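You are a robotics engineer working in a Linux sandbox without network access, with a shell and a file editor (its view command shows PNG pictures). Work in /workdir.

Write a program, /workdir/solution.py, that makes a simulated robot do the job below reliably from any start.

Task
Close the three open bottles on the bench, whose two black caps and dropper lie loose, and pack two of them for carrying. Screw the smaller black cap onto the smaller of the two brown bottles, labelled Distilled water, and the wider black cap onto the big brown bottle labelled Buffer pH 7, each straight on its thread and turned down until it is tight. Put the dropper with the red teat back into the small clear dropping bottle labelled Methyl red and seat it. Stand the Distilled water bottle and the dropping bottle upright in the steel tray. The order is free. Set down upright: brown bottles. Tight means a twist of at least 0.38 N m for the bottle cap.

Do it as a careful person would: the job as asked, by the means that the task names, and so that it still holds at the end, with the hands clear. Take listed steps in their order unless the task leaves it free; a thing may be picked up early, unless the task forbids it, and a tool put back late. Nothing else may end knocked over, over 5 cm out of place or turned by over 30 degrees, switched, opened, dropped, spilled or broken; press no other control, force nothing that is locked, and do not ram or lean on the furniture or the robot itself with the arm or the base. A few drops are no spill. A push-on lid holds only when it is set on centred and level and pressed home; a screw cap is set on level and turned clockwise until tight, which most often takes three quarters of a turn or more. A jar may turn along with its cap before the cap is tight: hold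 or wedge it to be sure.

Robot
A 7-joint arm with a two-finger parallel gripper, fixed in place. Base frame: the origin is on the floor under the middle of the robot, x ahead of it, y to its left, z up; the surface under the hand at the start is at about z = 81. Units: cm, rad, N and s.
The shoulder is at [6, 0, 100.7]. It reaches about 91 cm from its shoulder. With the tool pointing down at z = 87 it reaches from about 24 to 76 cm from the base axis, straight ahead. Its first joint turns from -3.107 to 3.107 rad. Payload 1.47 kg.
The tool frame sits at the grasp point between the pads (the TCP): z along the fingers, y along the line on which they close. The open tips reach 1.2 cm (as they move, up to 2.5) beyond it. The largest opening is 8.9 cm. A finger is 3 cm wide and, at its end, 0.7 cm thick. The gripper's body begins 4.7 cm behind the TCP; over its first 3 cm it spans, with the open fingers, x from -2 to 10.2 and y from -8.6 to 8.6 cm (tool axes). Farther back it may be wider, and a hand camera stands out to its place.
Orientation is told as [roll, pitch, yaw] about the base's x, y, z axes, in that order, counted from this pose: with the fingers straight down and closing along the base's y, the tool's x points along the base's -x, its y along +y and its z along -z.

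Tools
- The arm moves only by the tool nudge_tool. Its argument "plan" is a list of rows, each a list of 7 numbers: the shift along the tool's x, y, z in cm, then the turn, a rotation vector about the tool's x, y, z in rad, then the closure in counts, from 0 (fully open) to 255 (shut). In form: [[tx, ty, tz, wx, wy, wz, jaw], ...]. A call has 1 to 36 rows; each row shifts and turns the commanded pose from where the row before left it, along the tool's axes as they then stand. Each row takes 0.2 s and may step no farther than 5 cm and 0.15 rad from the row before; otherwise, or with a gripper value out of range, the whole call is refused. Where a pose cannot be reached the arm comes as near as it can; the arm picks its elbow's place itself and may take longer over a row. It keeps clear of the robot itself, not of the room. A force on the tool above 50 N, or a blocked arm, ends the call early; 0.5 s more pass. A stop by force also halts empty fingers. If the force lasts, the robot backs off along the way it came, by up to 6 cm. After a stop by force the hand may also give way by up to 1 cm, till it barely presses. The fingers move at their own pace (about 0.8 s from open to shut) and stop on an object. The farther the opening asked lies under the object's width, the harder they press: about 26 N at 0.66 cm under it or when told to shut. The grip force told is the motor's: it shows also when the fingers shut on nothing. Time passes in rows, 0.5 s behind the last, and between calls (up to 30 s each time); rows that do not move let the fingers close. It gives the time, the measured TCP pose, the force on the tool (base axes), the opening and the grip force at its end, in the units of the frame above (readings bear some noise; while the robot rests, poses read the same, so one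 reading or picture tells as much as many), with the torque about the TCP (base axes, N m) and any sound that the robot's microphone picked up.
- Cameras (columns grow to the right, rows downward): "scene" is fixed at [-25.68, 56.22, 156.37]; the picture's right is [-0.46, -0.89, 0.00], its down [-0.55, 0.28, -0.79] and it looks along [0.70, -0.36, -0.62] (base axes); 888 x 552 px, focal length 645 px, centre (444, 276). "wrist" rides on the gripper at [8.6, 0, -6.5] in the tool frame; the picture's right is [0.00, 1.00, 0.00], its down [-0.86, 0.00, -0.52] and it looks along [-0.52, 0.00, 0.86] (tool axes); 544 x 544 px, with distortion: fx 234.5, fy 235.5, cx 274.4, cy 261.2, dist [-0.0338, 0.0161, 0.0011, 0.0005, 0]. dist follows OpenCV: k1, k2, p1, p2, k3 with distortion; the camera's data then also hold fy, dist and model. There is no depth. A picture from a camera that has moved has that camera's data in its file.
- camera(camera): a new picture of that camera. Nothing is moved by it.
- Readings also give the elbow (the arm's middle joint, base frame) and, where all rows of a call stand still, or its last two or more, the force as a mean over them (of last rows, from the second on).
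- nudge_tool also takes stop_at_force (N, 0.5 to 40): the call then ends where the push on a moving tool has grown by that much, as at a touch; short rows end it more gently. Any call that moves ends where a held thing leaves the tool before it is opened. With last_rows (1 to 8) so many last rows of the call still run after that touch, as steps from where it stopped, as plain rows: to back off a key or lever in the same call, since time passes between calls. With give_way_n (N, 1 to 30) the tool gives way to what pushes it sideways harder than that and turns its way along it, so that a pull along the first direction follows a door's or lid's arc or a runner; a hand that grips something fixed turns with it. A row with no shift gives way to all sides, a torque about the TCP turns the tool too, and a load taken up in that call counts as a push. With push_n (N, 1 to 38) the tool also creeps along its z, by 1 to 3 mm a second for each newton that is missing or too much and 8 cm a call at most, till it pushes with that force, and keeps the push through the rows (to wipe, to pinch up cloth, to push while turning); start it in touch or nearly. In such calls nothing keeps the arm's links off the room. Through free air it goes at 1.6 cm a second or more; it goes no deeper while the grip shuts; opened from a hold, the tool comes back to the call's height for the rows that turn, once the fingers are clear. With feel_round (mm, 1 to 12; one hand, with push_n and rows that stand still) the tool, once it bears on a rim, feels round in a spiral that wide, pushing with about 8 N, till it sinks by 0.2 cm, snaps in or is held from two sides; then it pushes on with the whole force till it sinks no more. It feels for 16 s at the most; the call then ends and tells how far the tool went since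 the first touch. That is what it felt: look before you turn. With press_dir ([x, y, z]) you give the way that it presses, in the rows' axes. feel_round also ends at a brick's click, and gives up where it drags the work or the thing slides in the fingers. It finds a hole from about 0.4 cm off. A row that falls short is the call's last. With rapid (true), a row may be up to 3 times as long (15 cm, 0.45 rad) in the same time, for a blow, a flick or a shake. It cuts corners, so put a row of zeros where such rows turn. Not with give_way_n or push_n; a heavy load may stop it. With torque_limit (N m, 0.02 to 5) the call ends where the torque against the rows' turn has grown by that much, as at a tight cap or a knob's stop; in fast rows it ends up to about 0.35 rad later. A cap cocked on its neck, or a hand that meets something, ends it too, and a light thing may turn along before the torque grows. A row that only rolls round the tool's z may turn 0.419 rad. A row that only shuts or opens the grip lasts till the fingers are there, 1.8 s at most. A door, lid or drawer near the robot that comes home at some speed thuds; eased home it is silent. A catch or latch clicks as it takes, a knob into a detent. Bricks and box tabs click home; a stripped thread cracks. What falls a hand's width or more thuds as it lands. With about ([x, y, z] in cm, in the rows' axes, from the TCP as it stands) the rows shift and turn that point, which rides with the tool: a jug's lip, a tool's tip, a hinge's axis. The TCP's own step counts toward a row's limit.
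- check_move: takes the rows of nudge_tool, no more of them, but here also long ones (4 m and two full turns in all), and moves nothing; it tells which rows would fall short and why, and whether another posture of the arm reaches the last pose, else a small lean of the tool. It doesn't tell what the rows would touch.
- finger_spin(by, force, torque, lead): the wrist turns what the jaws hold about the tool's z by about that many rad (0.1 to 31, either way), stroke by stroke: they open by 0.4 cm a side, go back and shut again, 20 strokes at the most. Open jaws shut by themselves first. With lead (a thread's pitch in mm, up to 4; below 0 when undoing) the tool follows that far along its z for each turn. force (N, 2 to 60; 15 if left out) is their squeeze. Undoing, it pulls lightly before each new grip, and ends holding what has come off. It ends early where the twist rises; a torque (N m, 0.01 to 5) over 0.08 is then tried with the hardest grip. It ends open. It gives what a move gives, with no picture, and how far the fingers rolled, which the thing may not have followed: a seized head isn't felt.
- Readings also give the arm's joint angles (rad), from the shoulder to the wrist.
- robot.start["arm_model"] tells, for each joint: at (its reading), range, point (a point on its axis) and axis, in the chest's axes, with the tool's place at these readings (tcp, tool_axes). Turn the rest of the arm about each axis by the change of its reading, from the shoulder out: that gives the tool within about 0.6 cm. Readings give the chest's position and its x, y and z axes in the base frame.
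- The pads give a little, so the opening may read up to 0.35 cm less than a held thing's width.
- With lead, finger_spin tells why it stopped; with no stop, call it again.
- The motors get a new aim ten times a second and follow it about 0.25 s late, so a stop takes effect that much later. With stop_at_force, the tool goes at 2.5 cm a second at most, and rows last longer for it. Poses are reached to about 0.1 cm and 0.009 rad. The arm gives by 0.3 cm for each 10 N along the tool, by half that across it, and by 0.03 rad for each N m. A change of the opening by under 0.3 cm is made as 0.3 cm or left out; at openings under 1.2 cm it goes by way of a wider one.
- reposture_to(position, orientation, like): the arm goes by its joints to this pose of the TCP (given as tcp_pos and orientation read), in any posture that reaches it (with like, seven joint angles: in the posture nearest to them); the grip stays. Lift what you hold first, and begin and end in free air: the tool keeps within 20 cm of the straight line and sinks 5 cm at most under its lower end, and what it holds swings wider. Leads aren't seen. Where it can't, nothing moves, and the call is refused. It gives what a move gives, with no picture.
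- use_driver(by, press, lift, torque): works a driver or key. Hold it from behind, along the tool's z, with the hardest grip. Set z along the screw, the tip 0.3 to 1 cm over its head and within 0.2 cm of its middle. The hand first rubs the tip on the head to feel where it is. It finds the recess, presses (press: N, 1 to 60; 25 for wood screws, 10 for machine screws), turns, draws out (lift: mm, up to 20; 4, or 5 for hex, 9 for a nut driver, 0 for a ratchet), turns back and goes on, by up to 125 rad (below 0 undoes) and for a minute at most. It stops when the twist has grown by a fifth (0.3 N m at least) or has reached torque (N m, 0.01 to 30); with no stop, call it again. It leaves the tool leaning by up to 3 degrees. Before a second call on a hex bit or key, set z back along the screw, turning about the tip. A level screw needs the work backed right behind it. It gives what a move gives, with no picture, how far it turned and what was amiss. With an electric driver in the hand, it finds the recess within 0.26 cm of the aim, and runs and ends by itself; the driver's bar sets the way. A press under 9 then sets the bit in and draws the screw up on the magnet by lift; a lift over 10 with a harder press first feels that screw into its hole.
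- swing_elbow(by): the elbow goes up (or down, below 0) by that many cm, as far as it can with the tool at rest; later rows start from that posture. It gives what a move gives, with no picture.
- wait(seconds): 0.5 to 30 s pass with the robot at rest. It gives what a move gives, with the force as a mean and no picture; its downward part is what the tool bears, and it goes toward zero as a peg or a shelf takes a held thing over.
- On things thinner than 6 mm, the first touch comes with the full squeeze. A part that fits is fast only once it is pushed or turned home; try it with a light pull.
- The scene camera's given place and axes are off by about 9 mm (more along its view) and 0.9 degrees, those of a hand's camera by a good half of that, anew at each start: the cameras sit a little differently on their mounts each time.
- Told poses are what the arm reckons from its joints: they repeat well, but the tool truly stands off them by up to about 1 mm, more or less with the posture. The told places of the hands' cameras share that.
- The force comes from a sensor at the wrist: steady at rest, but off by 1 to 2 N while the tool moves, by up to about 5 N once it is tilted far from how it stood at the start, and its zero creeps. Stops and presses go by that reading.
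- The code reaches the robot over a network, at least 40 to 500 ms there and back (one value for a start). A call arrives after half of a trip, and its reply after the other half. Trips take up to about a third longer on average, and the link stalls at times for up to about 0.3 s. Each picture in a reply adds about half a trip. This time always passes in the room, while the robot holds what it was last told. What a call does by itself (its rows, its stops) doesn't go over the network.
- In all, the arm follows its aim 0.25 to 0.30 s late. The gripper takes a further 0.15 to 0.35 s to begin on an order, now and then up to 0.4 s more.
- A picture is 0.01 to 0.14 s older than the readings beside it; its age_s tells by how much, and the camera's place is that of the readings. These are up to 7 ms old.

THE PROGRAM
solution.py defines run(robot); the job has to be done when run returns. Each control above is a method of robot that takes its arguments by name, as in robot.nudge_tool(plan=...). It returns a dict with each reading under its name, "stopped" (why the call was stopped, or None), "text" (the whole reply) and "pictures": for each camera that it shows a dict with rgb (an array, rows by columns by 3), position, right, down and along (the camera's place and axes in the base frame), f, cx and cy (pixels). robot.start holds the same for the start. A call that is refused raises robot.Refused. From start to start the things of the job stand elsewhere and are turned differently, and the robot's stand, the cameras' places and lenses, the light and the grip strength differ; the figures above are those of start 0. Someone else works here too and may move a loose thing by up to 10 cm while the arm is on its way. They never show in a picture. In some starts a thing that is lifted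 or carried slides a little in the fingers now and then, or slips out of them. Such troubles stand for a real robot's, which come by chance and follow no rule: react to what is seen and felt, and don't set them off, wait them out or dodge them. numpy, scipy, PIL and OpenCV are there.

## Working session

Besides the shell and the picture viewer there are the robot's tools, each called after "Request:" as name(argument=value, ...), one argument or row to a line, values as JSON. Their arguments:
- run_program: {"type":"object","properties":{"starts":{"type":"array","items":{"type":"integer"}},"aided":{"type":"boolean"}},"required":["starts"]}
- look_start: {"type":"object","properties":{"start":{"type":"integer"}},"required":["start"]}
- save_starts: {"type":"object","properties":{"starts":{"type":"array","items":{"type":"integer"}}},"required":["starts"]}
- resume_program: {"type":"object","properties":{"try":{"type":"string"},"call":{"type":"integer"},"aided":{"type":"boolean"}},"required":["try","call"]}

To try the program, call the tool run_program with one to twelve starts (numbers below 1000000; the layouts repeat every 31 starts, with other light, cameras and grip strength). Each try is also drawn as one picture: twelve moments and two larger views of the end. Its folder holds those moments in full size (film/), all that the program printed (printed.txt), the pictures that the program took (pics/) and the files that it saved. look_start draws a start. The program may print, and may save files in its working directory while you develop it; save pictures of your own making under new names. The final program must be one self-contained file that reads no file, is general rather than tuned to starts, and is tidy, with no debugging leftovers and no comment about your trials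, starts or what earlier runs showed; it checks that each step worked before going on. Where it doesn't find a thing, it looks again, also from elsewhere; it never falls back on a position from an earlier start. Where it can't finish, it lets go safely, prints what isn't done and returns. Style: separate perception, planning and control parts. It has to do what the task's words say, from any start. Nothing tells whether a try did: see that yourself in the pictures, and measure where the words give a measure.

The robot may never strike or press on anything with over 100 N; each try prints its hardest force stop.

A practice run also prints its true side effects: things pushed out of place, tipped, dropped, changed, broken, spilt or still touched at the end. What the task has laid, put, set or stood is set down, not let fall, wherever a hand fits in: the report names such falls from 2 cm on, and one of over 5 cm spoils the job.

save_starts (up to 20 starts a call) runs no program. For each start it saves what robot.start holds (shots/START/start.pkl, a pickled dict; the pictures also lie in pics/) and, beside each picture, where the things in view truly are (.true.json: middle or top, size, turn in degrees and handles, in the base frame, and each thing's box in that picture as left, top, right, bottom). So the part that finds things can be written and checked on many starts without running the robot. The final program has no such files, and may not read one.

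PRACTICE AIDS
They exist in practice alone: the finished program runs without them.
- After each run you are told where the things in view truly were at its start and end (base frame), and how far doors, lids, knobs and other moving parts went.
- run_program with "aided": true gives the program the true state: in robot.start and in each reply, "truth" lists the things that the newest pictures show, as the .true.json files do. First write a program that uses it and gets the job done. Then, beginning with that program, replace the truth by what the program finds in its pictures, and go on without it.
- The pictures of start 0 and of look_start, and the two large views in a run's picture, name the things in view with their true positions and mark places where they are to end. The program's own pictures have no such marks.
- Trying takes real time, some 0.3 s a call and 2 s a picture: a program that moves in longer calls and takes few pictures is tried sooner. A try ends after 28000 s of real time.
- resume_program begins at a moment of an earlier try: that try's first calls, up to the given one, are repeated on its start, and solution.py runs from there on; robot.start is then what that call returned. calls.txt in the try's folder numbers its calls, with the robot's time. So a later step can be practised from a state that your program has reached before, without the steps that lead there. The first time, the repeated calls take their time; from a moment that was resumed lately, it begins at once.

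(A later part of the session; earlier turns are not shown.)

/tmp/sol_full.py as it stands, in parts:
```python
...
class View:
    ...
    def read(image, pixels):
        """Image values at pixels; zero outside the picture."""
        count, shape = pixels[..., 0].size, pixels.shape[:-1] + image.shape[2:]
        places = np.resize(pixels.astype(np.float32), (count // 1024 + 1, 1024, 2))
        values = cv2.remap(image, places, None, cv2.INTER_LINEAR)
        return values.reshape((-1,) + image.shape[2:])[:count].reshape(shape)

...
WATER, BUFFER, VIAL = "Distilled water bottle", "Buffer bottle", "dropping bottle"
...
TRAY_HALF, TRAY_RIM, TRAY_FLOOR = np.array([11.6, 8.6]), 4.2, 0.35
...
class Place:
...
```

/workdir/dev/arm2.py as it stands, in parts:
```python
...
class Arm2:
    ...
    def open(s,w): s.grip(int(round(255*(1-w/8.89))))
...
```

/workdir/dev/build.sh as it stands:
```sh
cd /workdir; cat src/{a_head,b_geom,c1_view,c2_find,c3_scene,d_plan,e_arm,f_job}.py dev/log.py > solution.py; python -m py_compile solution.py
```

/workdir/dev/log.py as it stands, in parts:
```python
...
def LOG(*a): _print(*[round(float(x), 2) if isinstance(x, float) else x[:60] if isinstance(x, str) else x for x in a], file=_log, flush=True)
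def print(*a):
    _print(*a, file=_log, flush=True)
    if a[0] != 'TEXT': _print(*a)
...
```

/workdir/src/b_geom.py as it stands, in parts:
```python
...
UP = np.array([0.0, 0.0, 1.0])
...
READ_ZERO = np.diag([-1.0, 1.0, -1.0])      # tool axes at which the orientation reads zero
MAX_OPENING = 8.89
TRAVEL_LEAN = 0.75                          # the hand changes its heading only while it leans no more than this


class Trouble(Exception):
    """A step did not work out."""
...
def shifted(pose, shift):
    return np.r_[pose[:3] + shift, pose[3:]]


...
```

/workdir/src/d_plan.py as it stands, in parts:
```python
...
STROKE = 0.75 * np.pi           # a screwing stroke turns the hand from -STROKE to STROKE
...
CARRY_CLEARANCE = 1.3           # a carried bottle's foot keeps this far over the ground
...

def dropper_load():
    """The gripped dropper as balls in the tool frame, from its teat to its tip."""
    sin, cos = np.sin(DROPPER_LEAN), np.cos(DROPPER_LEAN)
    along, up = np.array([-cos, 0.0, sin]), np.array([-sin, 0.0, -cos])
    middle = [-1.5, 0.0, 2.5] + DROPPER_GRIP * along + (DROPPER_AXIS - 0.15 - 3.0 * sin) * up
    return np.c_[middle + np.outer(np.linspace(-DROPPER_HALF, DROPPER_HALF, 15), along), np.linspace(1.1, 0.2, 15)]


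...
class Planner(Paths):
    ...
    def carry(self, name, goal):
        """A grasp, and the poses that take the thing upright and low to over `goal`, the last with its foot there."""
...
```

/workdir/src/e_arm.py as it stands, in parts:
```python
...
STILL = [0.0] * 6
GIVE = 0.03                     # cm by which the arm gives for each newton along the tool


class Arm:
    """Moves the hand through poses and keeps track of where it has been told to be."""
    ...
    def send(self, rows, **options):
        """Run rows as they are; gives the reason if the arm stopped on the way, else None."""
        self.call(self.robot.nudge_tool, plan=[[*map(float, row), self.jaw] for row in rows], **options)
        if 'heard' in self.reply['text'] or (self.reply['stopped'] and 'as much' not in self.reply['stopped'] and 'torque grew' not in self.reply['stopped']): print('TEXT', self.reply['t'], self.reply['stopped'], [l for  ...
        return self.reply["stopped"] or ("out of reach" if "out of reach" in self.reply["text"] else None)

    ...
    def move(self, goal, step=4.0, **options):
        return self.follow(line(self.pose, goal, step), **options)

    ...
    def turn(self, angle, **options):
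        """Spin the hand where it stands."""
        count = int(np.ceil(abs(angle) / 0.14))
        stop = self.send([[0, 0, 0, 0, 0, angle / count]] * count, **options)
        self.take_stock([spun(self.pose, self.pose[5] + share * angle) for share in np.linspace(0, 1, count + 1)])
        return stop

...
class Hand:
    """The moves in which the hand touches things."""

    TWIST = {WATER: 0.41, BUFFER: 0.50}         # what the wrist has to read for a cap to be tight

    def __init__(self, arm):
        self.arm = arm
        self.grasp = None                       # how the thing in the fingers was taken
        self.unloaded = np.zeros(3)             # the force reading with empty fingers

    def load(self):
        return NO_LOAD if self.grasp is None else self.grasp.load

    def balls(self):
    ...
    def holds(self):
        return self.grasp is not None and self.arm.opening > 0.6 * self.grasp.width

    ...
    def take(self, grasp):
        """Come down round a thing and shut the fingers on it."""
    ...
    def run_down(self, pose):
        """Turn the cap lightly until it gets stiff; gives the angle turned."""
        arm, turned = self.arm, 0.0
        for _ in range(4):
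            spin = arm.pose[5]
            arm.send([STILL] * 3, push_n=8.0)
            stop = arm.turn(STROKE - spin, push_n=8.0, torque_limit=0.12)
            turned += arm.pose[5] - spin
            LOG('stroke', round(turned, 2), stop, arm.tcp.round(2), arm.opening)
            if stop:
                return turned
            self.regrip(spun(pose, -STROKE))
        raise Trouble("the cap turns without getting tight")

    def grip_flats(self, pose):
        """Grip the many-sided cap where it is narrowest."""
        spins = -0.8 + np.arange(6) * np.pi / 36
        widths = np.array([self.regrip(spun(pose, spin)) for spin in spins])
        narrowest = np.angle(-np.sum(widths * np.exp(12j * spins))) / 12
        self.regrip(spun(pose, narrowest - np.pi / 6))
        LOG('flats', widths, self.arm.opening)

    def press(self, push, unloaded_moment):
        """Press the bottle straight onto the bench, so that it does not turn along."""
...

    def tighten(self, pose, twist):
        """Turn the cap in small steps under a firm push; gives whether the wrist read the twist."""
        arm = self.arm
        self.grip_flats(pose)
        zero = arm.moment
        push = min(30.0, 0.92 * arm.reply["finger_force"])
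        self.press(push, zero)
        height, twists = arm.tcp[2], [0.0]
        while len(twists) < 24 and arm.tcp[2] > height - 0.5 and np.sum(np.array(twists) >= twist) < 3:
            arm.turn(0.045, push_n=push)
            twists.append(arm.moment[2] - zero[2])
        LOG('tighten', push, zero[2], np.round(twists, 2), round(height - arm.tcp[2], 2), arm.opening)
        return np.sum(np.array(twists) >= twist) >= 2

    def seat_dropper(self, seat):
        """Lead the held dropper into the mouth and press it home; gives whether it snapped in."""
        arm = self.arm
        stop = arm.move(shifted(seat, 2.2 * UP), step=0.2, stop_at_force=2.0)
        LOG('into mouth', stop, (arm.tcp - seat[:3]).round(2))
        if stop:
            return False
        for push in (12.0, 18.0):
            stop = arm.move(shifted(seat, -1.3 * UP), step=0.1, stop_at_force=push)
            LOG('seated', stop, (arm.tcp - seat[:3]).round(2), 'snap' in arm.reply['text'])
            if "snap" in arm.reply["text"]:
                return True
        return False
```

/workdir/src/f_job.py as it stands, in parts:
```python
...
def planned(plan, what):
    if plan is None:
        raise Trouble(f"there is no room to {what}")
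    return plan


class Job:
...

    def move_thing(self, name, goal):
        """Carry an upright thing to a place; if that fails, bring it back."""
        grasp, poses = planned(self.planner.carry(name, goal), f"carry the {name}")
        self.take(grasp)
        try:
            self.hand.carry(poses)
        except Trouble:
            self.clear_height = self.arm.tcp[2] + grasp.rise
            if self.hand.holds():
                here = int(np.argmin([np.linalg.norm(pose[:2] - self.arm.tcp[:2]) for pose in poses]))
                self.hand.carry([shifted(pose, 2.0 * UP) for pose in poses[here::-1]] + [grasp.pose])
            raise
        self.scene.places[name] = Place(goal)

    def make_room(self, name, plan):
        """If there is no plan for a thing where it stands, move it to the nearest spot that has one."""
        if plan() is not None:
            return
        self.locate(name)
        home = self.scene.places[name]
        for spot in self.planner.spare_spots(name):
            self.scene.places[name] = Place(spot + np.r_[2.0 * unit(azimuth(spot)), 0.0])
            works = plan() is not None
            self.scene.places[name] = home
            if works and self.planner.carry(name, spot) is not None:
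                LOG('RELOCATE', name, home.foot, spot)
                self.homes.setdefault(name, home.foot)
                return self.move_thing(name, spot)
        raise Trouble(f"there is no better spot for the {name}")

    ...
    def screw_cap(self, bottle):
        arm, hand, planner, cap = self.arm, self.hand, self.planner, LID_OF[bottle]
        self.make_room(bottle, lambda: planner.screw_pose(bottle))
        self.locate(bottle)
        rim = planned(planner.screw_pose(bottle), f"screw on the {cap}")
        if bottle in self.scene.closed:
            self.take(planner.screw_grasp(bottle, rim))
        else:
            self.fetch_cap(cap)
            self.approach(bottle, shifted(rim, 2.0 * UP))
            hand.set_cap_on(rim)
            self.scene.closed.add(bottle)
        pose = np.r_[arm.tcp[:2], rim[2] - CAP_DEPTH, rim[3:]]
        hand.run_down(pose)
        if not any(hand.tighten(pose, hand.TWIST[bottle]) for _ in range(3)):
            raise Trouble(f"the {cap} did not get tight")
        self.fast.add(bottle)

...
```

```bash
cd /workdir && for r in runs/046_*; do echo $r; grep "^tighten" $r/log.txt | cut -c1-220; done; sed -n 45,56p runs/042_start318/calls.txt | cut -c1-200
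```

```text
runs/046_start320
tighten 25.94 0.01 [0.   0.24 0.22 0.25 0.27 0.26 0.29 0.46 0.42 0.42] 0.05 3.28
tighten 25.3 0.0 [0.   0.4  0.44 0.49 0.5  0.43 0.37 0.28 0.52 0.57] 0.44 4.12
runs/046_start322
tighten 22.72 -0.01 [0.   0.21 0.25 0.23 0.26 0.28 0.22 0.33 0.31 0.39 0.39 0.37 0.4  0.41 0.45 0.44] 0.24 3.31
tighten 22.54 -0.01 [0.   0.4  0.45 0.51 0.56 0.63] 0.07 4.12
runs/046_start323
tighten 25.21 0.0 [0.   0.25 0.24 0.3  0.29 0.32 0.4  0.43 0.42 0.47] 0.08 3.41
tighten 25.12 0.02 [0.   0.36 0.42 0.48 0.57 0.58 0.69] 0.02 4.11
runs/046_start325
tighten 25.67 0.01 [0.   0.14 0.21 0.21 0.21 0.22 0.27 0.38 0.39 0.36 0.36 0.5  0.45 0.5 ] 0.07 3.31
tighten 25.3 0.01 [0.   0.36 0.44 0.47 0.56 0.63 0.63] 0.02 4.1
runs/046_start326
tighten 25.3 0.01 [0.   0.19 0.21 0.21 0.23 0.26 0.27 0.29 0.27 0.28 0.41 0.37 0.3  0.44 0.42] 0.24 3.33
tighten 24.01 0.0 [0.   0.42 0.47 0.54 0.61 0.66] 0.02 4.16
runs/046_start327
tighten 25.48 -0.01 [0.   0.17 0.24 0.25 0.29 0.32 0.3  0.3  0.42 0.48 0.41] 0.07 3.35
tighten 25.48 0.01 [0.   0.37 0.42 0.48 0.55 0.62 0.68] 0.02 4.25
runs/046_start328
tighten 25.67 -0.02 [0.   0.2  0.26 0.27 0.29 0.33 0.31 0.32 0.43 0.48 0.42] 0.08 3.39
tighten 25.76 -0.01 [0.   0.37 0.42 0.47 0.54 0.62 0.66] 0.05 4.22
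runs/046_start329
tighten 25.67 0.0 [0.   0.25 0.27 0.3  0.29 0.3  0.4  0.45 0.47 0.47] 0.07 3.32
tighten 25.67 0.01 [0.   0.48 0.54 0.6  0.65] 0.03 4.13
runs/046_start330
tighten 25.85 0.02 [0.   0.21 0.23 0.25 0.27 0.3  0.28 0.38 0.4  0.45 0.44 0.48] 0.05 3.28
tighten 25.48 0.02 [0.   0.4  0.48 0.53 0.6  0.67] 0.03 4.25
runs/046_start331
tighten 25.85 0.0 [0.   0.11 0.16 0.18 0.22 0.23 0.28 0.3  0.3  0.3  0.3  0.35 0.37 0.45 0.45 0.5 ] 0.04 3.31
tighten 25.21 -0.01 [0.   0.4  0.5  0.55 0.48 0.67] 0.07 4.12
runs/046_start332
tighten 25.67 -0.02 [0.   0.17 0.19 0.23 0.23 0.28 0.27 0.31 0.33 0.28 0.42 0.45 0.46] 0.13 3.35
tighten 25.48 0.01 [0.   0.37 0.44 0.49 0.55 0.62 0.58] 0.1 4.24
runs/046_start348
tighten 25.76 0.01 [0.   0.21 0.23 0.23 0.27 0.3  0.3  0.3  0.37 0.45 0.45 0.47] 0.06 3.32
tighten 25.3 0.03 [0.   0.21 0.24 0.32 0.36 0.45 0.52 0.6  0.64] -0.01 4.16
45 102.6 s swing_elbow
46 104.8 s nudge_tool
47 105.0 s camera
48 106.2 s nudge_tool
49 110.5 s nudge_tool
50 114.4 s nudge_tool
51 115.7 s nudge_tool
52 123.1 s nudge_tool
53 124.4 s nudge_tool
54 130.1 s nudge_tool
55 132.1 s nudge_tool
56 133.4 s nudge_tool
```

```bash
cd /workdir && ls shots | head -3; python - <<'E'
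import json,glob
f=sorted(glob.glob('shots/*/pics/*scene*.true.json'))[0]
d=json.load(open(f))
for t in (d if isinstance(d,list) else d.get('things',d)): print(t)
E
ls runs/046_start329; cat runs/046_start329/printed.txt | head -30; grep -n "torque_limit" runs/046_start329/trace.txt | cut -c1-330
```

```text
0
1
10
{'name': 'reagent bottle', 'centre': [49.4, 4.8, 90.6], 'size': [8.0, 8.0, 19.2], 'yaw': -28.0, 'tilt': 0, 'foot_top_z': [81.0, 100.2], 'box': [481, 217, 530, 323]}
{'name': 'reagent bottle', 'centre': [25.7, 57.9, 92.3], 'size': [10.0, 10.0, 22.7], 'yaw': -21.0, 'tilt': 0, 'foot_top_z': [81.0, 103.7], 'box': [167, 412, 281, 552]}
{'name': 'dropping bottle', 'centre': [65.5, 16.4, 85.2], 'size': [5.1, 5.1, 8.4], 'yaw': -77.0, 'tilt': 0, 'foot_top_z': [81.0, 89.4], 'box': [393, 242, 421, 288]}
{'name': 'steel tray', 'top': [50.2, 44.6, 81.3], 'size': [17.0, 11.0], 'yaw': -45.0}
{'name': 'dropper', 'centre': [30.8, 30.8, 82.1], 'size': [2.2, 2.2, 11.1], 'yaw': -45.0, 'tilt': 90, 'foot_top_z': [81.0, 83.2], 'box': [382, 421, 453, 443]}
{'name': 'bottle cap', 'centre': [53.0, 41.7, 82.7], 'size': [3.4, 3.4, 2.7], 'yaw': -45.0, 'tilt': 0, 'foot_top_z': [81.4, 84.1], 'box': [287, 344, 310, 370]}
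calls.txt
film
film.png
log.txt
pics
printed.txt
solution.py
trace.txt
All done. 733.0
59:156.7 call 30 [  0.     0.     0.     0.     0.     0.14 255.  ] {'push_n': 8.0, 'torque_limit': 0.12} tcp [ 51.65  29.19 100.64] aim [ 51.62  29.34 100.92] aimtilt [-0.01  0.01  2.09] F [ 0.2 -2.7  7. ] M [-0.22  0.24  0.02] w 3.4 26.6 
66:173.0 call 34 [  0.     0.     0.     0.     0.     0.14 255.  ] {'push_n': 8.0, 'torque_limit': 0.12} tcp [ 51.63  29.46 100.94] aim [ 51.61  29.38 100.96] aimtilt [ 0.    0.01 -0.34] F [-0.1 -0.3  0.9] M [ 0.02 -0.06 -0.06] w 3.4 27.2 stopped in row 4: the torque grew by the amount as
140:344.7 call 34 [  0.     0.     0.     0.     0.     0.14 255.  ] {'push_n': 8.0, 'torque_limit': 0.12} tcp [  6.41  59.44 104.1 ] aim [  6.32  59.43 104.37] aimtilt [-0.   -0.    1.96] F [-0.1 -0.7 -0.2] M [ 0.02 -0.02 -0.01] w 4.24 26.1 stopped in row 33: the torque grew by the amount a
```

```bash
cd /workdir && for s in 322 325; do echo "== $s"; grep -v "^go\|^found\|^peck\|^  \|^<run\|Traceback\|^measure\|^flats\|^stroke" runs/046_start$s/log.txt | cut -c1-260; done
```

```text
== 322
calib [ -0.32   0.64   0.06 -19.47  -4.67 -42.54   0.04] 81.04
== screw_cap Distilled water bottle 35.9
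took 3.41 25.2
took 3.41 24.3
thread [-0.08  0.   -2.1 ] stopped in row 8: the force on the tool changed by as much a
tighten 22.72 -0.01 [0.   0.21 0.25 0.23 0.26 0.28 0.22 0.33 0.31 0.39 0.39 0.37 0.4  0.41 0.45 0.44] 0.24 3.31
== screw_cap Buffer bottle 230.0
took 4.28 24.3
took 4.28 24.6
thread [-0.06  0.05 -2.18] stopped in row 9: the force on the tool changed by as much a
tighten 22.54 -0.01 [0.   0.4  0.45 0.51 0.56 0.63] 0.07 4.12
== pack Distilled water bottle 414.8
took 3.41 24.5
weight 7.7
set down stopped in row 36: the force on the tool changed by as much  [0.   0.03 0.03] [-0.3  0.2 -3.7]
== insert_dropper dropping bottle 513.3
took 1.44 25.4
inward [7.96 8.05 6.02] [ 5.18 16.39]
held dropper 0.0 0.15 0.36
vial below 0.8711937
load [-4.15  0.08  2.39  0.65] [-9.63  0.15  3.22  0.2 ]
into mouth None [-0.05  0.02  2.14]
TEXT 613.4 stopped in row 30: the force on the tool changed by as much as was asked; the commanded pose now lies on the row's line, as far along as the tool got ['heard: snap'] 1.4 [52.82 23.44 92.2 ]
seated stopped in row 30: the force on the tool changed by as much  [ 0.03 -0.06 -0.1 ] True
== pack dropping bottle 654.2
took 2.48 24.2
weight 1.2
TEXT 692.0 stopped in row 6: the held thing left the tool; the commanded pose is now the measured one [] 1.4 [52.18 28.22 92.51]
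carry stop stopped in row 6: the held thing left the tool; the commande [52.18 28.22 92.51] [-0.1  0.4 -0.1]
Looking again: the thing has slipped out of the fingers. 692.0
 "solution.py", line 1526, in pack

== pack dropping bottle 733.0
took 2.6 25.4
weight 1.3
TEXT 771.0 stopped in row 8: the held thing left the tool; the commanded pose is now the measured one [] 1.4 [51.98 32.99 94.51]
carry stop stopped in row 8: the held thing left the tool; the commande [51.98 32.99 94.51] [-0.1 -0.1 -1. ]
Looking again: the thing has slipped out of the fingers. 771.0
 "solution.py", line 1526, in pack

== pack dropping bottle 812.8
took 2.6 24.8
weight 1.2
set down stopped in row 9: the force on the tool changed by as much a [ 0.03  0.07 -0.02] [0.  0.3 0.7]
All done. 906.6
== 325
calib [ 0.58  0.54  0.65 28.01 -2.6  39.8   0.46] 80.99
== screw_cap Distilled water bottle 35.3
took 3.46 28.1
took 3.46 27.5
thread [ 0.   -0.01 -2.13] stopped in row 8: the force on the tool changed by as much a
tighten 25.67 0.01 [0.   0.14 0.21 0.21 0.21 0.22 0.27 0.38 0.39 0.36 0.36 0.5  0.45 0.5 ] 0.07 3.31
== screw_cap Buffer bottle 225.1
took 4.29 27.5
took 4.29 27.6
thread [ 0.03 -0.04 -2.32] stopped in row 10: the force on the tool changed by as much 
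tighten 25.3 0.01 [0.   0.36 0.44 0.47 0.56 0.63 0.63] 0.02 4.1
== pack Distilled water bottle 402.5
took 3.31 27.2
weight 7.7
set down stopped in row 36: the force on the tool changed by as much  [ 0.05 -0.02  0.06] [ 0.2 -0.1 -4.2]
== insert_dropper dropping bottle 505.6
took 1.44 28.3
inward [10.03  8.03  5.86] [ 3.02 15.67]
held dropper 0.03 0.0 0.36
vial below 0.5479014
load [-4.13  0.    2.51  0.65] [-9.59  0.    3.48  0.2 ]
into mouth None [-0.13 -0.13  2.09]
TEXT 612.9 stopped in row 27: the force on the tool changed by as much as was asked; the commanded pose now lies on the row's line, as far along as the tool got ['heard: snap'] 1.41 [54.59 -2.1  92.4 ]
seated stopped in row 27: the force on the tool changed by as much  [0.11 0.06 0.11] True
== pack dropping bottle 655.2
took 2.47 28.0
weight 1.3
carry stop stopped in row 8: the force on the tool changed by as much a [56.69  3.7  92.5 ] [-0.1  0.1  4.4]
Looking again: the thing has slipped out of the fingers. 694.6
 "solution.py", line 1526, in pack

== pack dropping bottle 735.2
took 2.58 27.8
weight 1.2
set down stopped in row 8: the force on the tool changed by as much a [0.04 0.02 0.03] [0.7 0.  0.3]
All done. 841.7
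```

```bash
cd /workdir && grep -n "^68[0-9]\.\|^69[0-9]\.\|^76[5-9]\.\|^77[0-9]\." runs/046_start322/trace.txt | cut -c1-300; echo; grep -n "^68[0-9]\.\|^69[0-9]\." runs/046_start325/trace.txt | cut -c1-300; for r in runs/04[02]_*; do echo $r $(grep -c "slipped" $r/printed.txt) $(grep -c "carry stop" $r/log.txt); done; grep -n "^[0-9]* 6[89][0-9]" runs/046_start322/calls.txt
```

```text
237:683.6 call 14 [ -0.01   0.01   0.47  -0.    -0.     0.   126.  ] {'stop_at_force': 4.0} tcp [52.98 25.15 90.53] aim [52.95 25.15 90.58] aimtilt [-0. -0.  0.] F [ 0.  -0.2  0. ] M [ 0.04 -0.02  0.  ] w 4.49 0.1 
238:684.9 call 0  {'seconds': 0.5} tcp [52.97 25.14 90.55] aim [52.96 25.15 90.56] aimtilt [-0. -0.  0.] F [-0.1 -0.2 -0.1] M [ 0.05 -0.02  0.  ] w 4.49 0.1 
239:686.3 call 1 [  0.   0.   0.   0.   0.   0. 255.] {} tcp [52.97 25.15 90.55] aim [52.96 25.15 90.56] aimtilt [ 0. -0.  0.] F [ 0.1 -0.1  0.1] M [ 0.02 -0.02  0.01] w 2.48 24.2 
240:688.3 call 6 [ -0.01  -0.01  -0.3   -0.    -0.     0.   255.  ] {} tcp [52.92 25.15 92.26] aim [52.95 25.15 92.23] aimtilt [-0. -0.  0.] F [ 0.1  0.  -1.2] M [ 0.01  0.   -0.01] w 2.48 24.9 
241:689.6 call 0  {'seconds': 0.5} tcp [52.91 25.14 92.22] aim [52.94 25.15 92.24] aimtilt [-0. -0.  0.] F [ 0.   0.  -1.3] M [ 0.01 -0.01  0.  ] w 2.48 24.8 
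242:692.0 call 35 [  0.19  -0.72   0.01  -0.    -0.     0.03 255.  ] {'stop_at_force': 4.0} tcp [52.18 28.22 92.51] aim [45.68 46.56 97.38] aimtilt [-0.  -0.   0.8] F [-0.1  0.4 -0.1] M [ 0.05 -0.04 -0.01] w 1.4 25.3 stopped in row 6: the held thing left the tool; th
243:693.6 call 1 [  0.   0.   0.   0.   0.   0. 126.] {} tcp [52.19 28.21 92.51] aim [52.18 28.22 92.51] aimtilt [0. 0. 0.] F [-0.2  0.  -0.3] M [ 0.01 -0.05  0.  ] w 4.52 0.0 
244:695.8 call 7 [  0.    -0.    -0.97   0.    -0.01  -0.   126.  ] {} tcp [52.21 28.3  99.31] aim [52.19 28.21 99.31] aimtilt [0. 0. 0.] F [-0.1 -0.5 -0.2] M [ 0.08 -0.03  0.  ] w 4.52 0.0 
245:696.9 call 0  {'by': 20.0} tcp [52.2  28.3  99.28] aim [52.2  28.25 99.31] aimtilt [0. 0. 0.] F [-0.1 -0.5 -0.1] M [ 0.09 -0.03  0.  ] w 4.52 0.0 
267:766.7 call 6 [ -0.     0.    -0.33   0.     0.     0.   255.  ] {} tcp [51.86 28.06 92.22] aim [51.9  28.08 92.23] aimtilt [0. 0. 0.] F [-0.1 -0.1 -1.2] M [ 0.03 -0.04 -0.01] w 2.6 24.8 
268:768.0 call 0  {'seconds': 0.5} tcp [51.86 28.05 92.2 ] aim [51.88 28.07 92.23] aimtilt [0. 0. 0.] F [-0.1 -0.1 -1.2] M [ 0.03 -0.03 -0.01] w 2.6 24.1 
269:771.0 call 29 [  0.42  -0.63  -0.01   0.     0.     0.04 255.  ] {'stop_at_force': 4.0} tcp [51.98 32.99 94.51] aim [45.68 46.56 97.28] aimtilt [ 0.   -0.    0.75] F [-0.1 -0.1 -1. ] M [ 0.04 -0.03 -0.01] w 1.4 25.3 stopped in row 8: the held thing left the tool; th
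270:772.7 call 1 [  0.   0.   0.   0.   0.   0. 126.] {} tcp [51.98 32.99 94.52] aim [51.98 32.99 94.51] aimtilt [-0. -0.  0.] F [ 0.2 -0.3  0.1] M [ 0.03  0.   -0.01] w 4.49 0.1 
271:775.1 call 7 [  0.     0.    -0.97   0.    -0.     0.   126.  ] {} tcp [ 51.95  33.   101.32] aim [ 51.98  32.99 101.31] aimtilt [-0. -0.  0.] F [-0.3 -0.1 -0.1] M [ 0.03 -0.08 -0.01] w 4.45 0.1 
272:776.3 call 0  {'by': 20.0} tcp [ 51.97  32.99 101.27] aim [ 51.97  32.99 101.31] aimtilt [ 0. -0.  0.] F [-0.2  0.   0. ] M [ 0.02 -0.06 -0.01] w 4.45 0.0 

238:681.7 call 14 [  0.12  -0.02   0.36   0.     0.     0.11 126.  ] {} tcp [55.49 -0.75 97.32] aim [55.48 -0.7  97.33] aimtilt [-0. -0. -0.] F [ 0.4 -0.3 -0.1] M [ 0.05  0.06 -0.01] w 4.45 0.1 
239:685.6 call 14 [ -0.01  -0.02   0.48  -0.    -0.    -0.   126.  ] {'stop_at_force': 4.0} tcp [55.46 -0.72 90.49] aim [55.48 -0.7  90.53] aimtilt [-0.  0.  0.] F [ 0.4 -0.5 -0.1] M [ 0.06  0.05 -0.01] w 4.45 0.0 
240:686.9 call 0  {'seconds': 0.5} tcp [55.46 -0.7  90.5 ] aim [55.47 -0.71 90.51] aimtilt [-0.  0.  0.] F [ 0.4 -0.4  0. ] M [ 0.06  0.05 -0.01] w 4.45 0.1 
241:688.5 call 1 [  0.   0.   0.   0.   0.   0. 255.] {} tcp [55.46 -0.7  90.5 ] aim [55.47 -0.71 90.51] aimtilt [-0.  0.  0.] F [ 0.4 -0.5  0.1] M [ 0.05  0.05 -0.01] w 2.47 28.0 
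242:690.5 call 6 [  0.01  -0.01  -0.29  -0.     0.     0.   255.  ] {} tcp [55.54 -0.7  92.16] aim [55.48 -0.7  92.18] aimtilt [-0. -0.  0.] F [ 0.3 -0.3 -1.2] M [ 0.03  0.05 -0.01] w 2.47 27.6 
243:691.7 call 0  {'seconds': 0.5} tcp [55.52 -0.7  92.13] aim [55.5  -0.7  92.17] aimtilt [-0.  0.  0.] F [ 0.2 -0.2 -1.3] M [ 0.03  0.03 -0.01] w 2.47 27.8 
244:694.6 call 36 [  0.15  -0.69  -0.01  -0.    -0.     0.01 255.  ] {'stop_at_force': 4.0} tcp [56.69  3.7  92.5 ] aim [57.36 23.93 92.18] aimtilt [-0.   -0.    0.24] F [-0.1  0.1  4.4] M [ 0.04  0.07 -0.01] w 1.37 28.2 stopped in row 8: the force on the tool changed by
245:695.6 call 1 [  0.    -0.    -0.13   0.     0.     0.   255.  ] {} tcp [56.7   3.72 92.5 ] aim [56.69  3.7  92.5 ] aimtilt [ 0.    0.   -0.01] F [0.3 0.  2.9] M [ 0.14 -0.01 -0.01] w 1.37 27.8 
246:697.3 call 1 [  0.   0.   0.   0.   0.   0. 126.] {} tcp [56.69  3.73 92.49] aim [56.69  3.7  92.5 ] aimtilt [ 0.    0.   -0.01] F [ 0.4 -0.4 -0.2] M [ 0.05  0.05 -0.01] w 4.52 0.0 
247:699.5 call 7 [  0.     0.    -0.97   0.    -0.    -0.   126.  ] {} tcp [56.63  3.61 99.1 ] aim [56.69  3.73 99.3 ] aimtilt [ 0. -0. -0.] F [ 0.4 -0.3  0. ] M [ 0.03  0.05 -0.01] w 4.52 0.0 
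runs/040_start310 1 0
runs/040_start312 0 0
runs/040_start314 0 0
runs/040_start321 0 0
runs/040_start324 0 0
runs/040_start333 0 0
runs/042_start311 0 0
runs/042_start313 0 1
runs/042_start315 0 0
runs/042_start316 0 1
runs/042_start317 0 0
runs/042_start318 0 0
runs/042_start319 0 0
runs/042_start343 0 0
runs/042_start345 0 0
runs/042_start352 0 0
runs/042_start355 0 0
runs/042_start364 0 0
308:308 683.6 s nudge_tool
309:309 684.9 s wait
310:310 686.3 s nudge_tool
311:311 688.3 s nudge_tool
312:312 689.6 s wait
313:313 692.0 s nudge_tool
314:314 693.6 s nudge_tool
315:315 695.8 s nudge_tool
316:316 696.9 s swing_elbow
```

```bash
cd /workdir && for r in runs/0[2-4]*; do if [ -f $r/log.txt ]; then n=$(grep -c "slipped\|left the tool\|has slid\|thud\|carry stop" $r/log.txt); if [ $n -gt 0 ]; then echo "$r"; grep "^==\|slipped\|left the tool\|has slid\|thud\|carry stop" $r/log.txt | grep -B1 "slipped\|left the tool\|has slid\|thud\|carry stop" | grep -v "^--" | cut -c1-170 | head -8; fi; fi; done
```

```text
runs/025_start101
== insert_dropper dropping bottle 434.6
TEXT 466.1 stopped in row 6: the held thing left the tool; the commanded pose is now the measured one [] 0.0 [ 23.9   38.2  107.31]
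TROUBLE the thing has slipped out of the fingers 466.1
runs/025_start105
== insert_dropper dropping bottle 451.7
TEXT 483.4 stopped in row 5: the held thing left the tool; the commanded pose is now the measured one [] 0.0 [20.46 34.68 89.04]
TROUBLE the thing has slipped out of the fingers 483.4
== pack dropping bottle 633.4
carry stop out of reach [47.32 42.44 95.96] [ 0.5 -0.1 -1. ]
carry stop out of reach [47.49 42.35 96.59] [ 0.2  0.  -0.9]
carry stop out of reach [47.53 42.31 96.97] [ 0.3 -0.6 -1. ]
carry stop out of reach [47.59 42.19 97.45] [ 0.2 -0.2 -0.9]
runs/030_start102
== pack Distilled water bottle 433.6
carry stop stopped in row 3: the force on the tool changed by as much a [ 63.1   10.9  102.23] [ 0.5 -0.3 -4.3]
== insert_dropper dropping bottle 700.1
TEXT 738.3 stopped in row 6: the held thing left the tool; the commanded pose is now the measured one ['heard: thud'] 0.0 [ 24.11  24.22 107.28]
Looking again: the thing has slipped out of the fingers. 738.3
    raise Trouble("the thing has slipped out of the fingers")
<run_path>.Trouble: the thing has slipped out of the fingers
TEXT 740.0 None ['heard: thud'] 3.8 [ 24.1   24.23 107.27]
runs/030_start69
== pack Distilled water bottle 422.6
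carry stop stopped in row 20: the force on the tool changed by as much  [ 47.44  47.33 102.73] [-1.3 -0.8 -6.5]
runs/040_start310
== pack Distilled water bottle 444.6
TEXT 486.0 stopped in row 15: the held thing left the tool; the commanded pose is now the measured one [] 2.41 [ 49.25   4.61 104.87]
Looking again: the thing has slipped out of the fingers. 487.4
    raise Trouble("the thing has slipped out of the fingers")
<run_path>.Trouble: the thing has slipped out of the fingers
runs/042_start313
== pack Distilled water bottle 366.2
carry stop stopped in row 20: the force on the tool changed by as much  [ 46.    25.12 102.56] [-0.1  1.2  0.8]
runs/042_start316
== pack Distilled water bottle 406.9
carry stop stopped in row 9: the force on the tool changed by as much a [ 39.55  23.27 102.42] [0.  1.5 2.5]
runs/043_start317
TEXT 271.0 None ['heard: thud'] 8.84 [ 18.52  51.32 107.06]
runs/046_start322
== pack dropping bottle 654.2
TEXT 692.0 stopped in row 6: the held thing left the tool; the commanded pose is now the measured one [] 1.4 [52.18 28.22 92.51]
carry stop stopped in row 6: the held thing left the tool; the commande [52.18 28.22 92.51] [-0.1  0.4 -0.1]
Looking again: the thing has slipped out of the fingers. 692.0
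    raise Trouble("the thing has slipped out of the fingers")
<run_path>.Trouble: the thing has slipped out of the fingers
== pack dropping bottle 733.0
TEXT 771.0 stopped in row 8: the held thing left the tool; the commanded pose is now the measured one [] 1.4 [51.98 32.99 94.51]
runs/046_start325
== pack dropping bottle 655.2
carry stop stopped in row 8: the force on the tool changed by as much a [56.69  3.7  92.5 ] [-0.1  0.1  4.4]
Looking again: the thing has slipped out of the fingers. 694.6
    raise Trouble("the thing has slipped out of the fingers")
<run_path>.Trouble: the thing has slipped out of the fingers
```

```bash
cd /workdir && grep -v "^go\|^found\|^peck\|^  \|^<run\|Traceback\|^measure\|^flats\|^stroke" runs/040_start310/log.txt | sed -n '/== pack Dist/,$p' | cut -c1-220; for r in 025_start101 025_start105 030_start102; do echo $r; sed -n '/== insert_dropper/,$p' runs/$r/log.txt | grep -v "^found\|^measure" | head -22 | cut -c1-200; done
```

```text
== pack Distilled water bottle 444.6
took 3.35 27.7
TEXT 486.0 stopped in row 15: the held thing left the tool; the commanded pose is now the measured one [] 2.41 [ 49.25   4.61 104.87]
weight 0.0
Looking again: the thing has slipped out of the fingers. 487.4
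call last):

== pack Distilled water bottle 530.4
took 3.35 27.8
weight 7.6
set down stopped in row 36: the force on the tool changed by as much  [0.03 0.04 0.13] [ 0.3  0.  -4.2]
== insert_dropper dropping bottle 645.2
took 1.4 28.3
inward [7.97 8.02 6.06] [ 4.49 15.69]
held dropper 0.02 0.15 0.36
vial below 0.72830945
load [-4.13  0.08  2.46  0.65] [-9.61  0.15  3.37  0.2 ]
into mouth None [-0.01 -0.07  2.14]
TEXT 755.6 stopped in row 31: the force on the tool changed by as much as was asked; the commanded pose now lies on the row's line, as far along as the tool got ['heard: snap'] 1.4 [64.96 14.75 92.26]
seated stopped in row 31: the force on the tool changed by as much  [ 0.1   0.03 -0.04] True
== pack dropping bottle 802.5
took 2.63 27.7
weight 1.4
set down stopped in row 10: the force on the tool changed by as much  [ 0.1   0.04 -0.06] [ 0.1 -0.3  0.4]
All done. 912.8
025_start101
== insert_dropper dropping bottle 434.6
took 1.44 25.1
TEXT 466.1 stopped in row 6: the held thing left the tool; the commanded pose is now the measured one [] 0.0 [ 23.9   38.2  107.31]
TROUBLE the thing has slipped out of the fingers 466.1
== insert_dropper dropping bottle 500.6
took 1.4 24.6
NOT THERE dropping bottle
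into mouth None [0.06 0.06 2.24]
TEXT 578.8 stopped in row 30: the force on the tool changed by as much as was asked; the commanded pose now lies on the row's line, as far along as the tool got ['heard: snap'] 1.4 [30.33 26.86 92.39]
seated stopped in row 30: the force on the tool changed by as much  [ 0.09  0.14 -0.02] [-0.5 -0.2  0.7] True
== pack dropping bottle 611.3
took 2.48 25.3
weight 1.2
set down stopped in row 25: the force on the tool changed by as much  [-0.01  0.04  0.06] [ 0.4 -0.5  0.3]
TROUBLE no clear way for the arm 682.2
TROUBLE no clear way for the arm 701.2
TROUBLE no clear way for the arm 720.5
TROUBLE no clear way for the arm 739.6
done [] 5
025_start105
== insert_dropper dropping bottle 451.7
took 1.44 26.0
TEXT 483.4 stopped in row 5: the held thing left the tool; the commanded pose is now the measured one [] 0.0 [20.46 34.68 89.04]
TROUBLE the thing has slipped out of the fingers 483.4
== insert_dropper dropping bottle 522.0
took 1.4 26.2
NOT THERE dropping bottle
into mouth None [ 0.02 -0.05  2.16]
seated stopped in row 30: the force on the tool changed by as much  [ 0.36 -0.16  0.09] [ 0.5 -0.1  1.4] False
== pack dropping bottle 633.4
took 2.52 25.6
weight 1.4
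carry stop out of reach [47.32 42.44 95.96] [ 0.5 -0.1 -1. ]
carry stop out of reach [47.49 42.35 96.59] [ 0.2  0.  -0.9]
carry stop out of reach [47.53 42.31 96.97] [ 0.3 -0.6 -1. ]
carry stop out of reach [47.59 42.19 97.45] [ 0.2 -0.2 -0.9]
carry stop out of reach [47.63 42.09 97.94] [ 0.4  0.  -0.9]
weight 1.3
set down stopped in row 27: the force on the tool changed by as much  [-0.03  0.01 -0.07] [0.4 0.3 0.3]
TROUBLE the carried thing keeps meeting something 701.1
TROUBLE no clear way for the arm 721.2
TROUBLE no clear way for the arm 742.1
030_start102
== insert_dropper dropping bottle 534.8
go [ 0.9  -0.07  0.14  1.62  0.01  1.58 -1.51] 0.19 [26.03 27.91 92.91  0.91  0.    1.4 ]
go [ 0.58 -0.41  0.35  2.53  0.16  1.01  1.31] 0.14 [ 18.49  15.92 104.44   0.91   0.55   0.  ]
go [ 1.03 -1.65 -0.04  2.91 -0.11  1.33  0.11] 0.12 [28.56 26.31 92.91  0.91  0.   -1.6 ]
go [ 1.21 -0.4  -0.33  2.52 -0.15  1.   -1.52] 0.09 [24.21 24.09 88.76  0.79  0.15 -3.14]
took 1.4 28.3
go [ 1.38 -0.66 -0.48  2.85 -0.44  0.8  -2.67] 0.16 [36.53 28.84 98.31  0.72  0.    1.4 ]
go [ 0.51 -0.18  0.23  2.19  0.04  1.13  1.4 ] 0.14 [33.21 23.95 96.2   0.72  0.55  0.  ]
go [ 0.78 -0.74 -0.08  2.9  -0.11  0.43  0.08] 0.11 [38.72 26.8  98.31  0.72  0.   -1.6 ]
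go [ 1.2  -0.18 -0.48  2.17 -0.09  1.14 -1.55] 0.4 [ 43.84  27.08 102.17   1.72   1.42   0.  ]
go [ 2.06 -0.1  -1.95  2.31  1.36  1.43 -2.34] 1.68 [ 31.98  25.27 102.17   1.72   1.42   0.  ]
go [ 0.47 -0.39 -0.39  2.72  1.33  1.4  -2.34] 0.44 [ 37.91  26.17 102.17   1.72   1.42   0.  ]
truth 3 [-4.04 -0.09  2.42] nominal [-4.15  0.    2.39  0.65]
held dropper 0.3 -0.6 0.31
load [-3.73 -0.3   3.75  0.65] [-8.72 -0.6   6.16  0.2 ] False
go [ 0.5  -0.16 -0.41  2.52  1.38  1.46 -2.36] 0.14 [ 38.51  26.25 101.7    1.72   1.12   0.  ]
into mouth None [0.   0.06 2.2 ]
seated stopped in row 32: the force on the tool changed by as much  [ 0.06 -0.07 -0.15] False
Looking again: the dropper did not snap in. 631.7
Traceback (most recent call last):
  File "solution.py", line 1483, in run
    step(name)
```

```bash
cd /workdir && python - <<'E'
import re
p='src/e_arm.py'; s=open(p).read()
old=s[s.index("    def tighten(self, pose, twist):"):s.index("    def seat_dropper")]
new='''    def tighten(self, pose, aim):
        """Turn the cap in small steps under a push that grows while the twist stays short of the aim;
        gives the twist that the wrist read at least twice."""
        arm = self.arm
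        self.grip_flats(pose)
        zero, grip = arm.moment, arm.reply["finger_force"]
        push, most = min(27.0, 0.92 * grip), min(31.0, 1.13 * grip)     # under more the fingers slide
        self.press(push, zero)
        height, twists = arm.tcp[2], [0.0]
        while len(twists) < 28 and arm.tcp[2] > height - 0.5 and sum(twist >= aim for twist in twists) < 3:
            if len(twists) > 10 and twists[-1] < aim:
                push = min(push + 0.8, most)
            arm.turn(0.045, push_n=push)
            twists.append(arm.moment[2] - zero[2])
        LOG('tighten', grip, push, np.round(twists, 2), round(height - arm.tcp[2], 2), arm.opening)
        return sorted(twists)[-2]

'''
s=s.replace(old,new)
s=s.replace('''    TWIST = {WATER: 0.41, BUFFER: 0.50}         # what the wrist has to read for a cap to be tight

''','')
s=s.replace('''GIVE = 0.03                     # cm by which the arm gives for each newton along the tool
''','''GIVE = 0.03                     # cm by which the arm gives for each newton along the tool
TIGHT = 0.38                    # the least twist for a tight cap
TWIST_AIM = {WATER: 0.41, BUFFER: 0.50}     # the lighter bottle turns along under much more
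''')
s=s.replace('''        """Turn the cap lightly until it gets stiff; gives the angle turned."""
        arm, turned = self.arm, 0.0
        for _ in range(4):
            spin = arm.pose[5]
            arm.send([STILL] * 3, push_n=8.0)
            stop = arm.turn(STROKE - spin, push_n=8.0, torque_limit=0.12)
            turned += arm.pose[5] - spin
            LOG('stroke', round(turned, 2), stop, arm.tcp.round(2), arm.opening)
            if stop:
                return turned
''','''        """Turn the cap lightly until it gets stiff."""
        arm = self.arm
        for _ in range(4):
            arm.send([STILL] * 3, push_n=8.0)
            LOG('stroke from', arm.pose[5], arm.tcp.round(2))
            if arm.turn(STROKE - arm.pose[5], push_n=8.0, torque_limit=0.12):
                LOG('stroke to', arm.pose[5], arm.tcp.round(2), arm.opening)
                return
''')
s=s.replace('''        stop = arm.move(shifted(seat, 2.2 * UP), step=0.2, stop_at_force=2.0)
        LOG('into mouth', stop, (arm.tcp - seat[:3]).round(2))
        if stop:
            return False
        for push in (12.0, 18.0):
            stop = arm.move(shifted(seat, -1.3 * UP), step=0.1, stop_at_force=push)
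            LOG('seated', stop, (arm.tcp - seat[:3]).round(2), 'snap' in arm.reply['text'])
''','''        if arm.move(shifted(seat, 2.2 * UP), step=0.2, stop_at_force=2.0):
            LOG('stopped at mouth', (arm.tcp - seat[:3]).round(2))
            return False
        for push in (12.0, 18.0):
            arm.move(shifted(seat, -1.3 * UP), step=0.1, stop_at_force=push)
            LOG('seated', (arm.tcp - seat[:3]).round(2), 'snap' in arm.reply['text'])
''')
open(p,'w').write(s)

p='src/f_job.py'; s=open(p).read()
s=s.replace('''        if not any(hand.tighten(pose, hand.TWIST[bottle]) for _ in range(3)):
            raise Trouble(f"the {cap} did not get tight")
''','''        twists = []
        while len(twists) < 3 and max(twists, default=0.0) < TWIST_AIM[bottle]:
            twists.append(hand.tighten(pose, TWIST_AIM[bottle]))
        if max(twists) < TIGHT:
            raise Trouble(f"the {cap} did not get tight")
        print(f"The {cap} is on, with a twist of {max(twists):.2f} N m.")
''')
old=s[s.index("    def move_thing("):s.index("    def make_room")]
new='''    def move_thing(self, name, goal):
        """Carry an upright thing to a place; if that fails, set down what is still in the fingers."""
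        arm, hand = self.arm, self.hand
        grasp, poses = planned(self.planner.carry(name, goal), f"carry the {name}")
        self.take(grasp)
        try:
            hand.carry(poses)
        except Trouble:
            self.clear_height = arm.tcp[2] + grasp.rise
            if arm.opening > EMPTY_OPENING:
                way = way_out([grasp.pose] + poses, arm.tcp, to_start=hand.holds())
                grasp.width = arm.opening
                hand.carry(way)
            raise
        self.scene.places[name] = Place(goal)

'''
s=s.replace(old,new)
open(p,'w').write(s)

p='src/d_plan.py'; s=open(p).read()
s=s.replace('''def dropper_load():''','''def way_out(poses, tcp, to_start):
    """Poses that end a failed carry: back at its start, or else at the nearest place with bare ground under it."""
    here = int(np.argmin([np.linalg.norm(pose[:2] - tcp[:2]) for pose in poses]))
    ground = min(poses[0][2], poses[-1][2])
    bare = [i for i, pose in enumerate(poses) if pose[2] < ground + TRAY_FLOOR + CARRY_CLEARANCE + 0.1]
    there = 0 if to_start else min(bare, key=lambda i: abs(i - here))
    way = [shifted(poses[i], 2.5 * UP) for i in range(here, there, 1 if there > here else -1)]
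    last = poses[there]
    return way + [np.r_[last[:2], way[-1][2] if way else tcp[2], last[3:]], np.r_[last[:2], ground, last[3:]]]


def dropper_load():''')
open(p,'w').write(s)

p='src/b_geom.py'; s=open(p).read()
s=s.replace('''MAX_OPENING = 8.89
''','''MAX_OPENING = 8.89
EMPTY_OPENING = 0.8                         # fingers that shut further than this hold nothing
''')
open(p,'w').write(s)
E
bash dev/build.sh; grep -n "^[0-9]* 7[67][0-9]" runs/046_start322/calls.txt
```

```text
346:346 762.1 s nudge_tool
347:347 763.4 s wait
348:348 764.8 s nudge_tool
349:349 766.7 s nudge_tool
350:350 768.0 s wait
351:351 771.0 s nudge_tool
352:352 772.7 s nudge_tool
353:353 775.1 s nudge_tool
354:354 776.3 s swing_elbow
```

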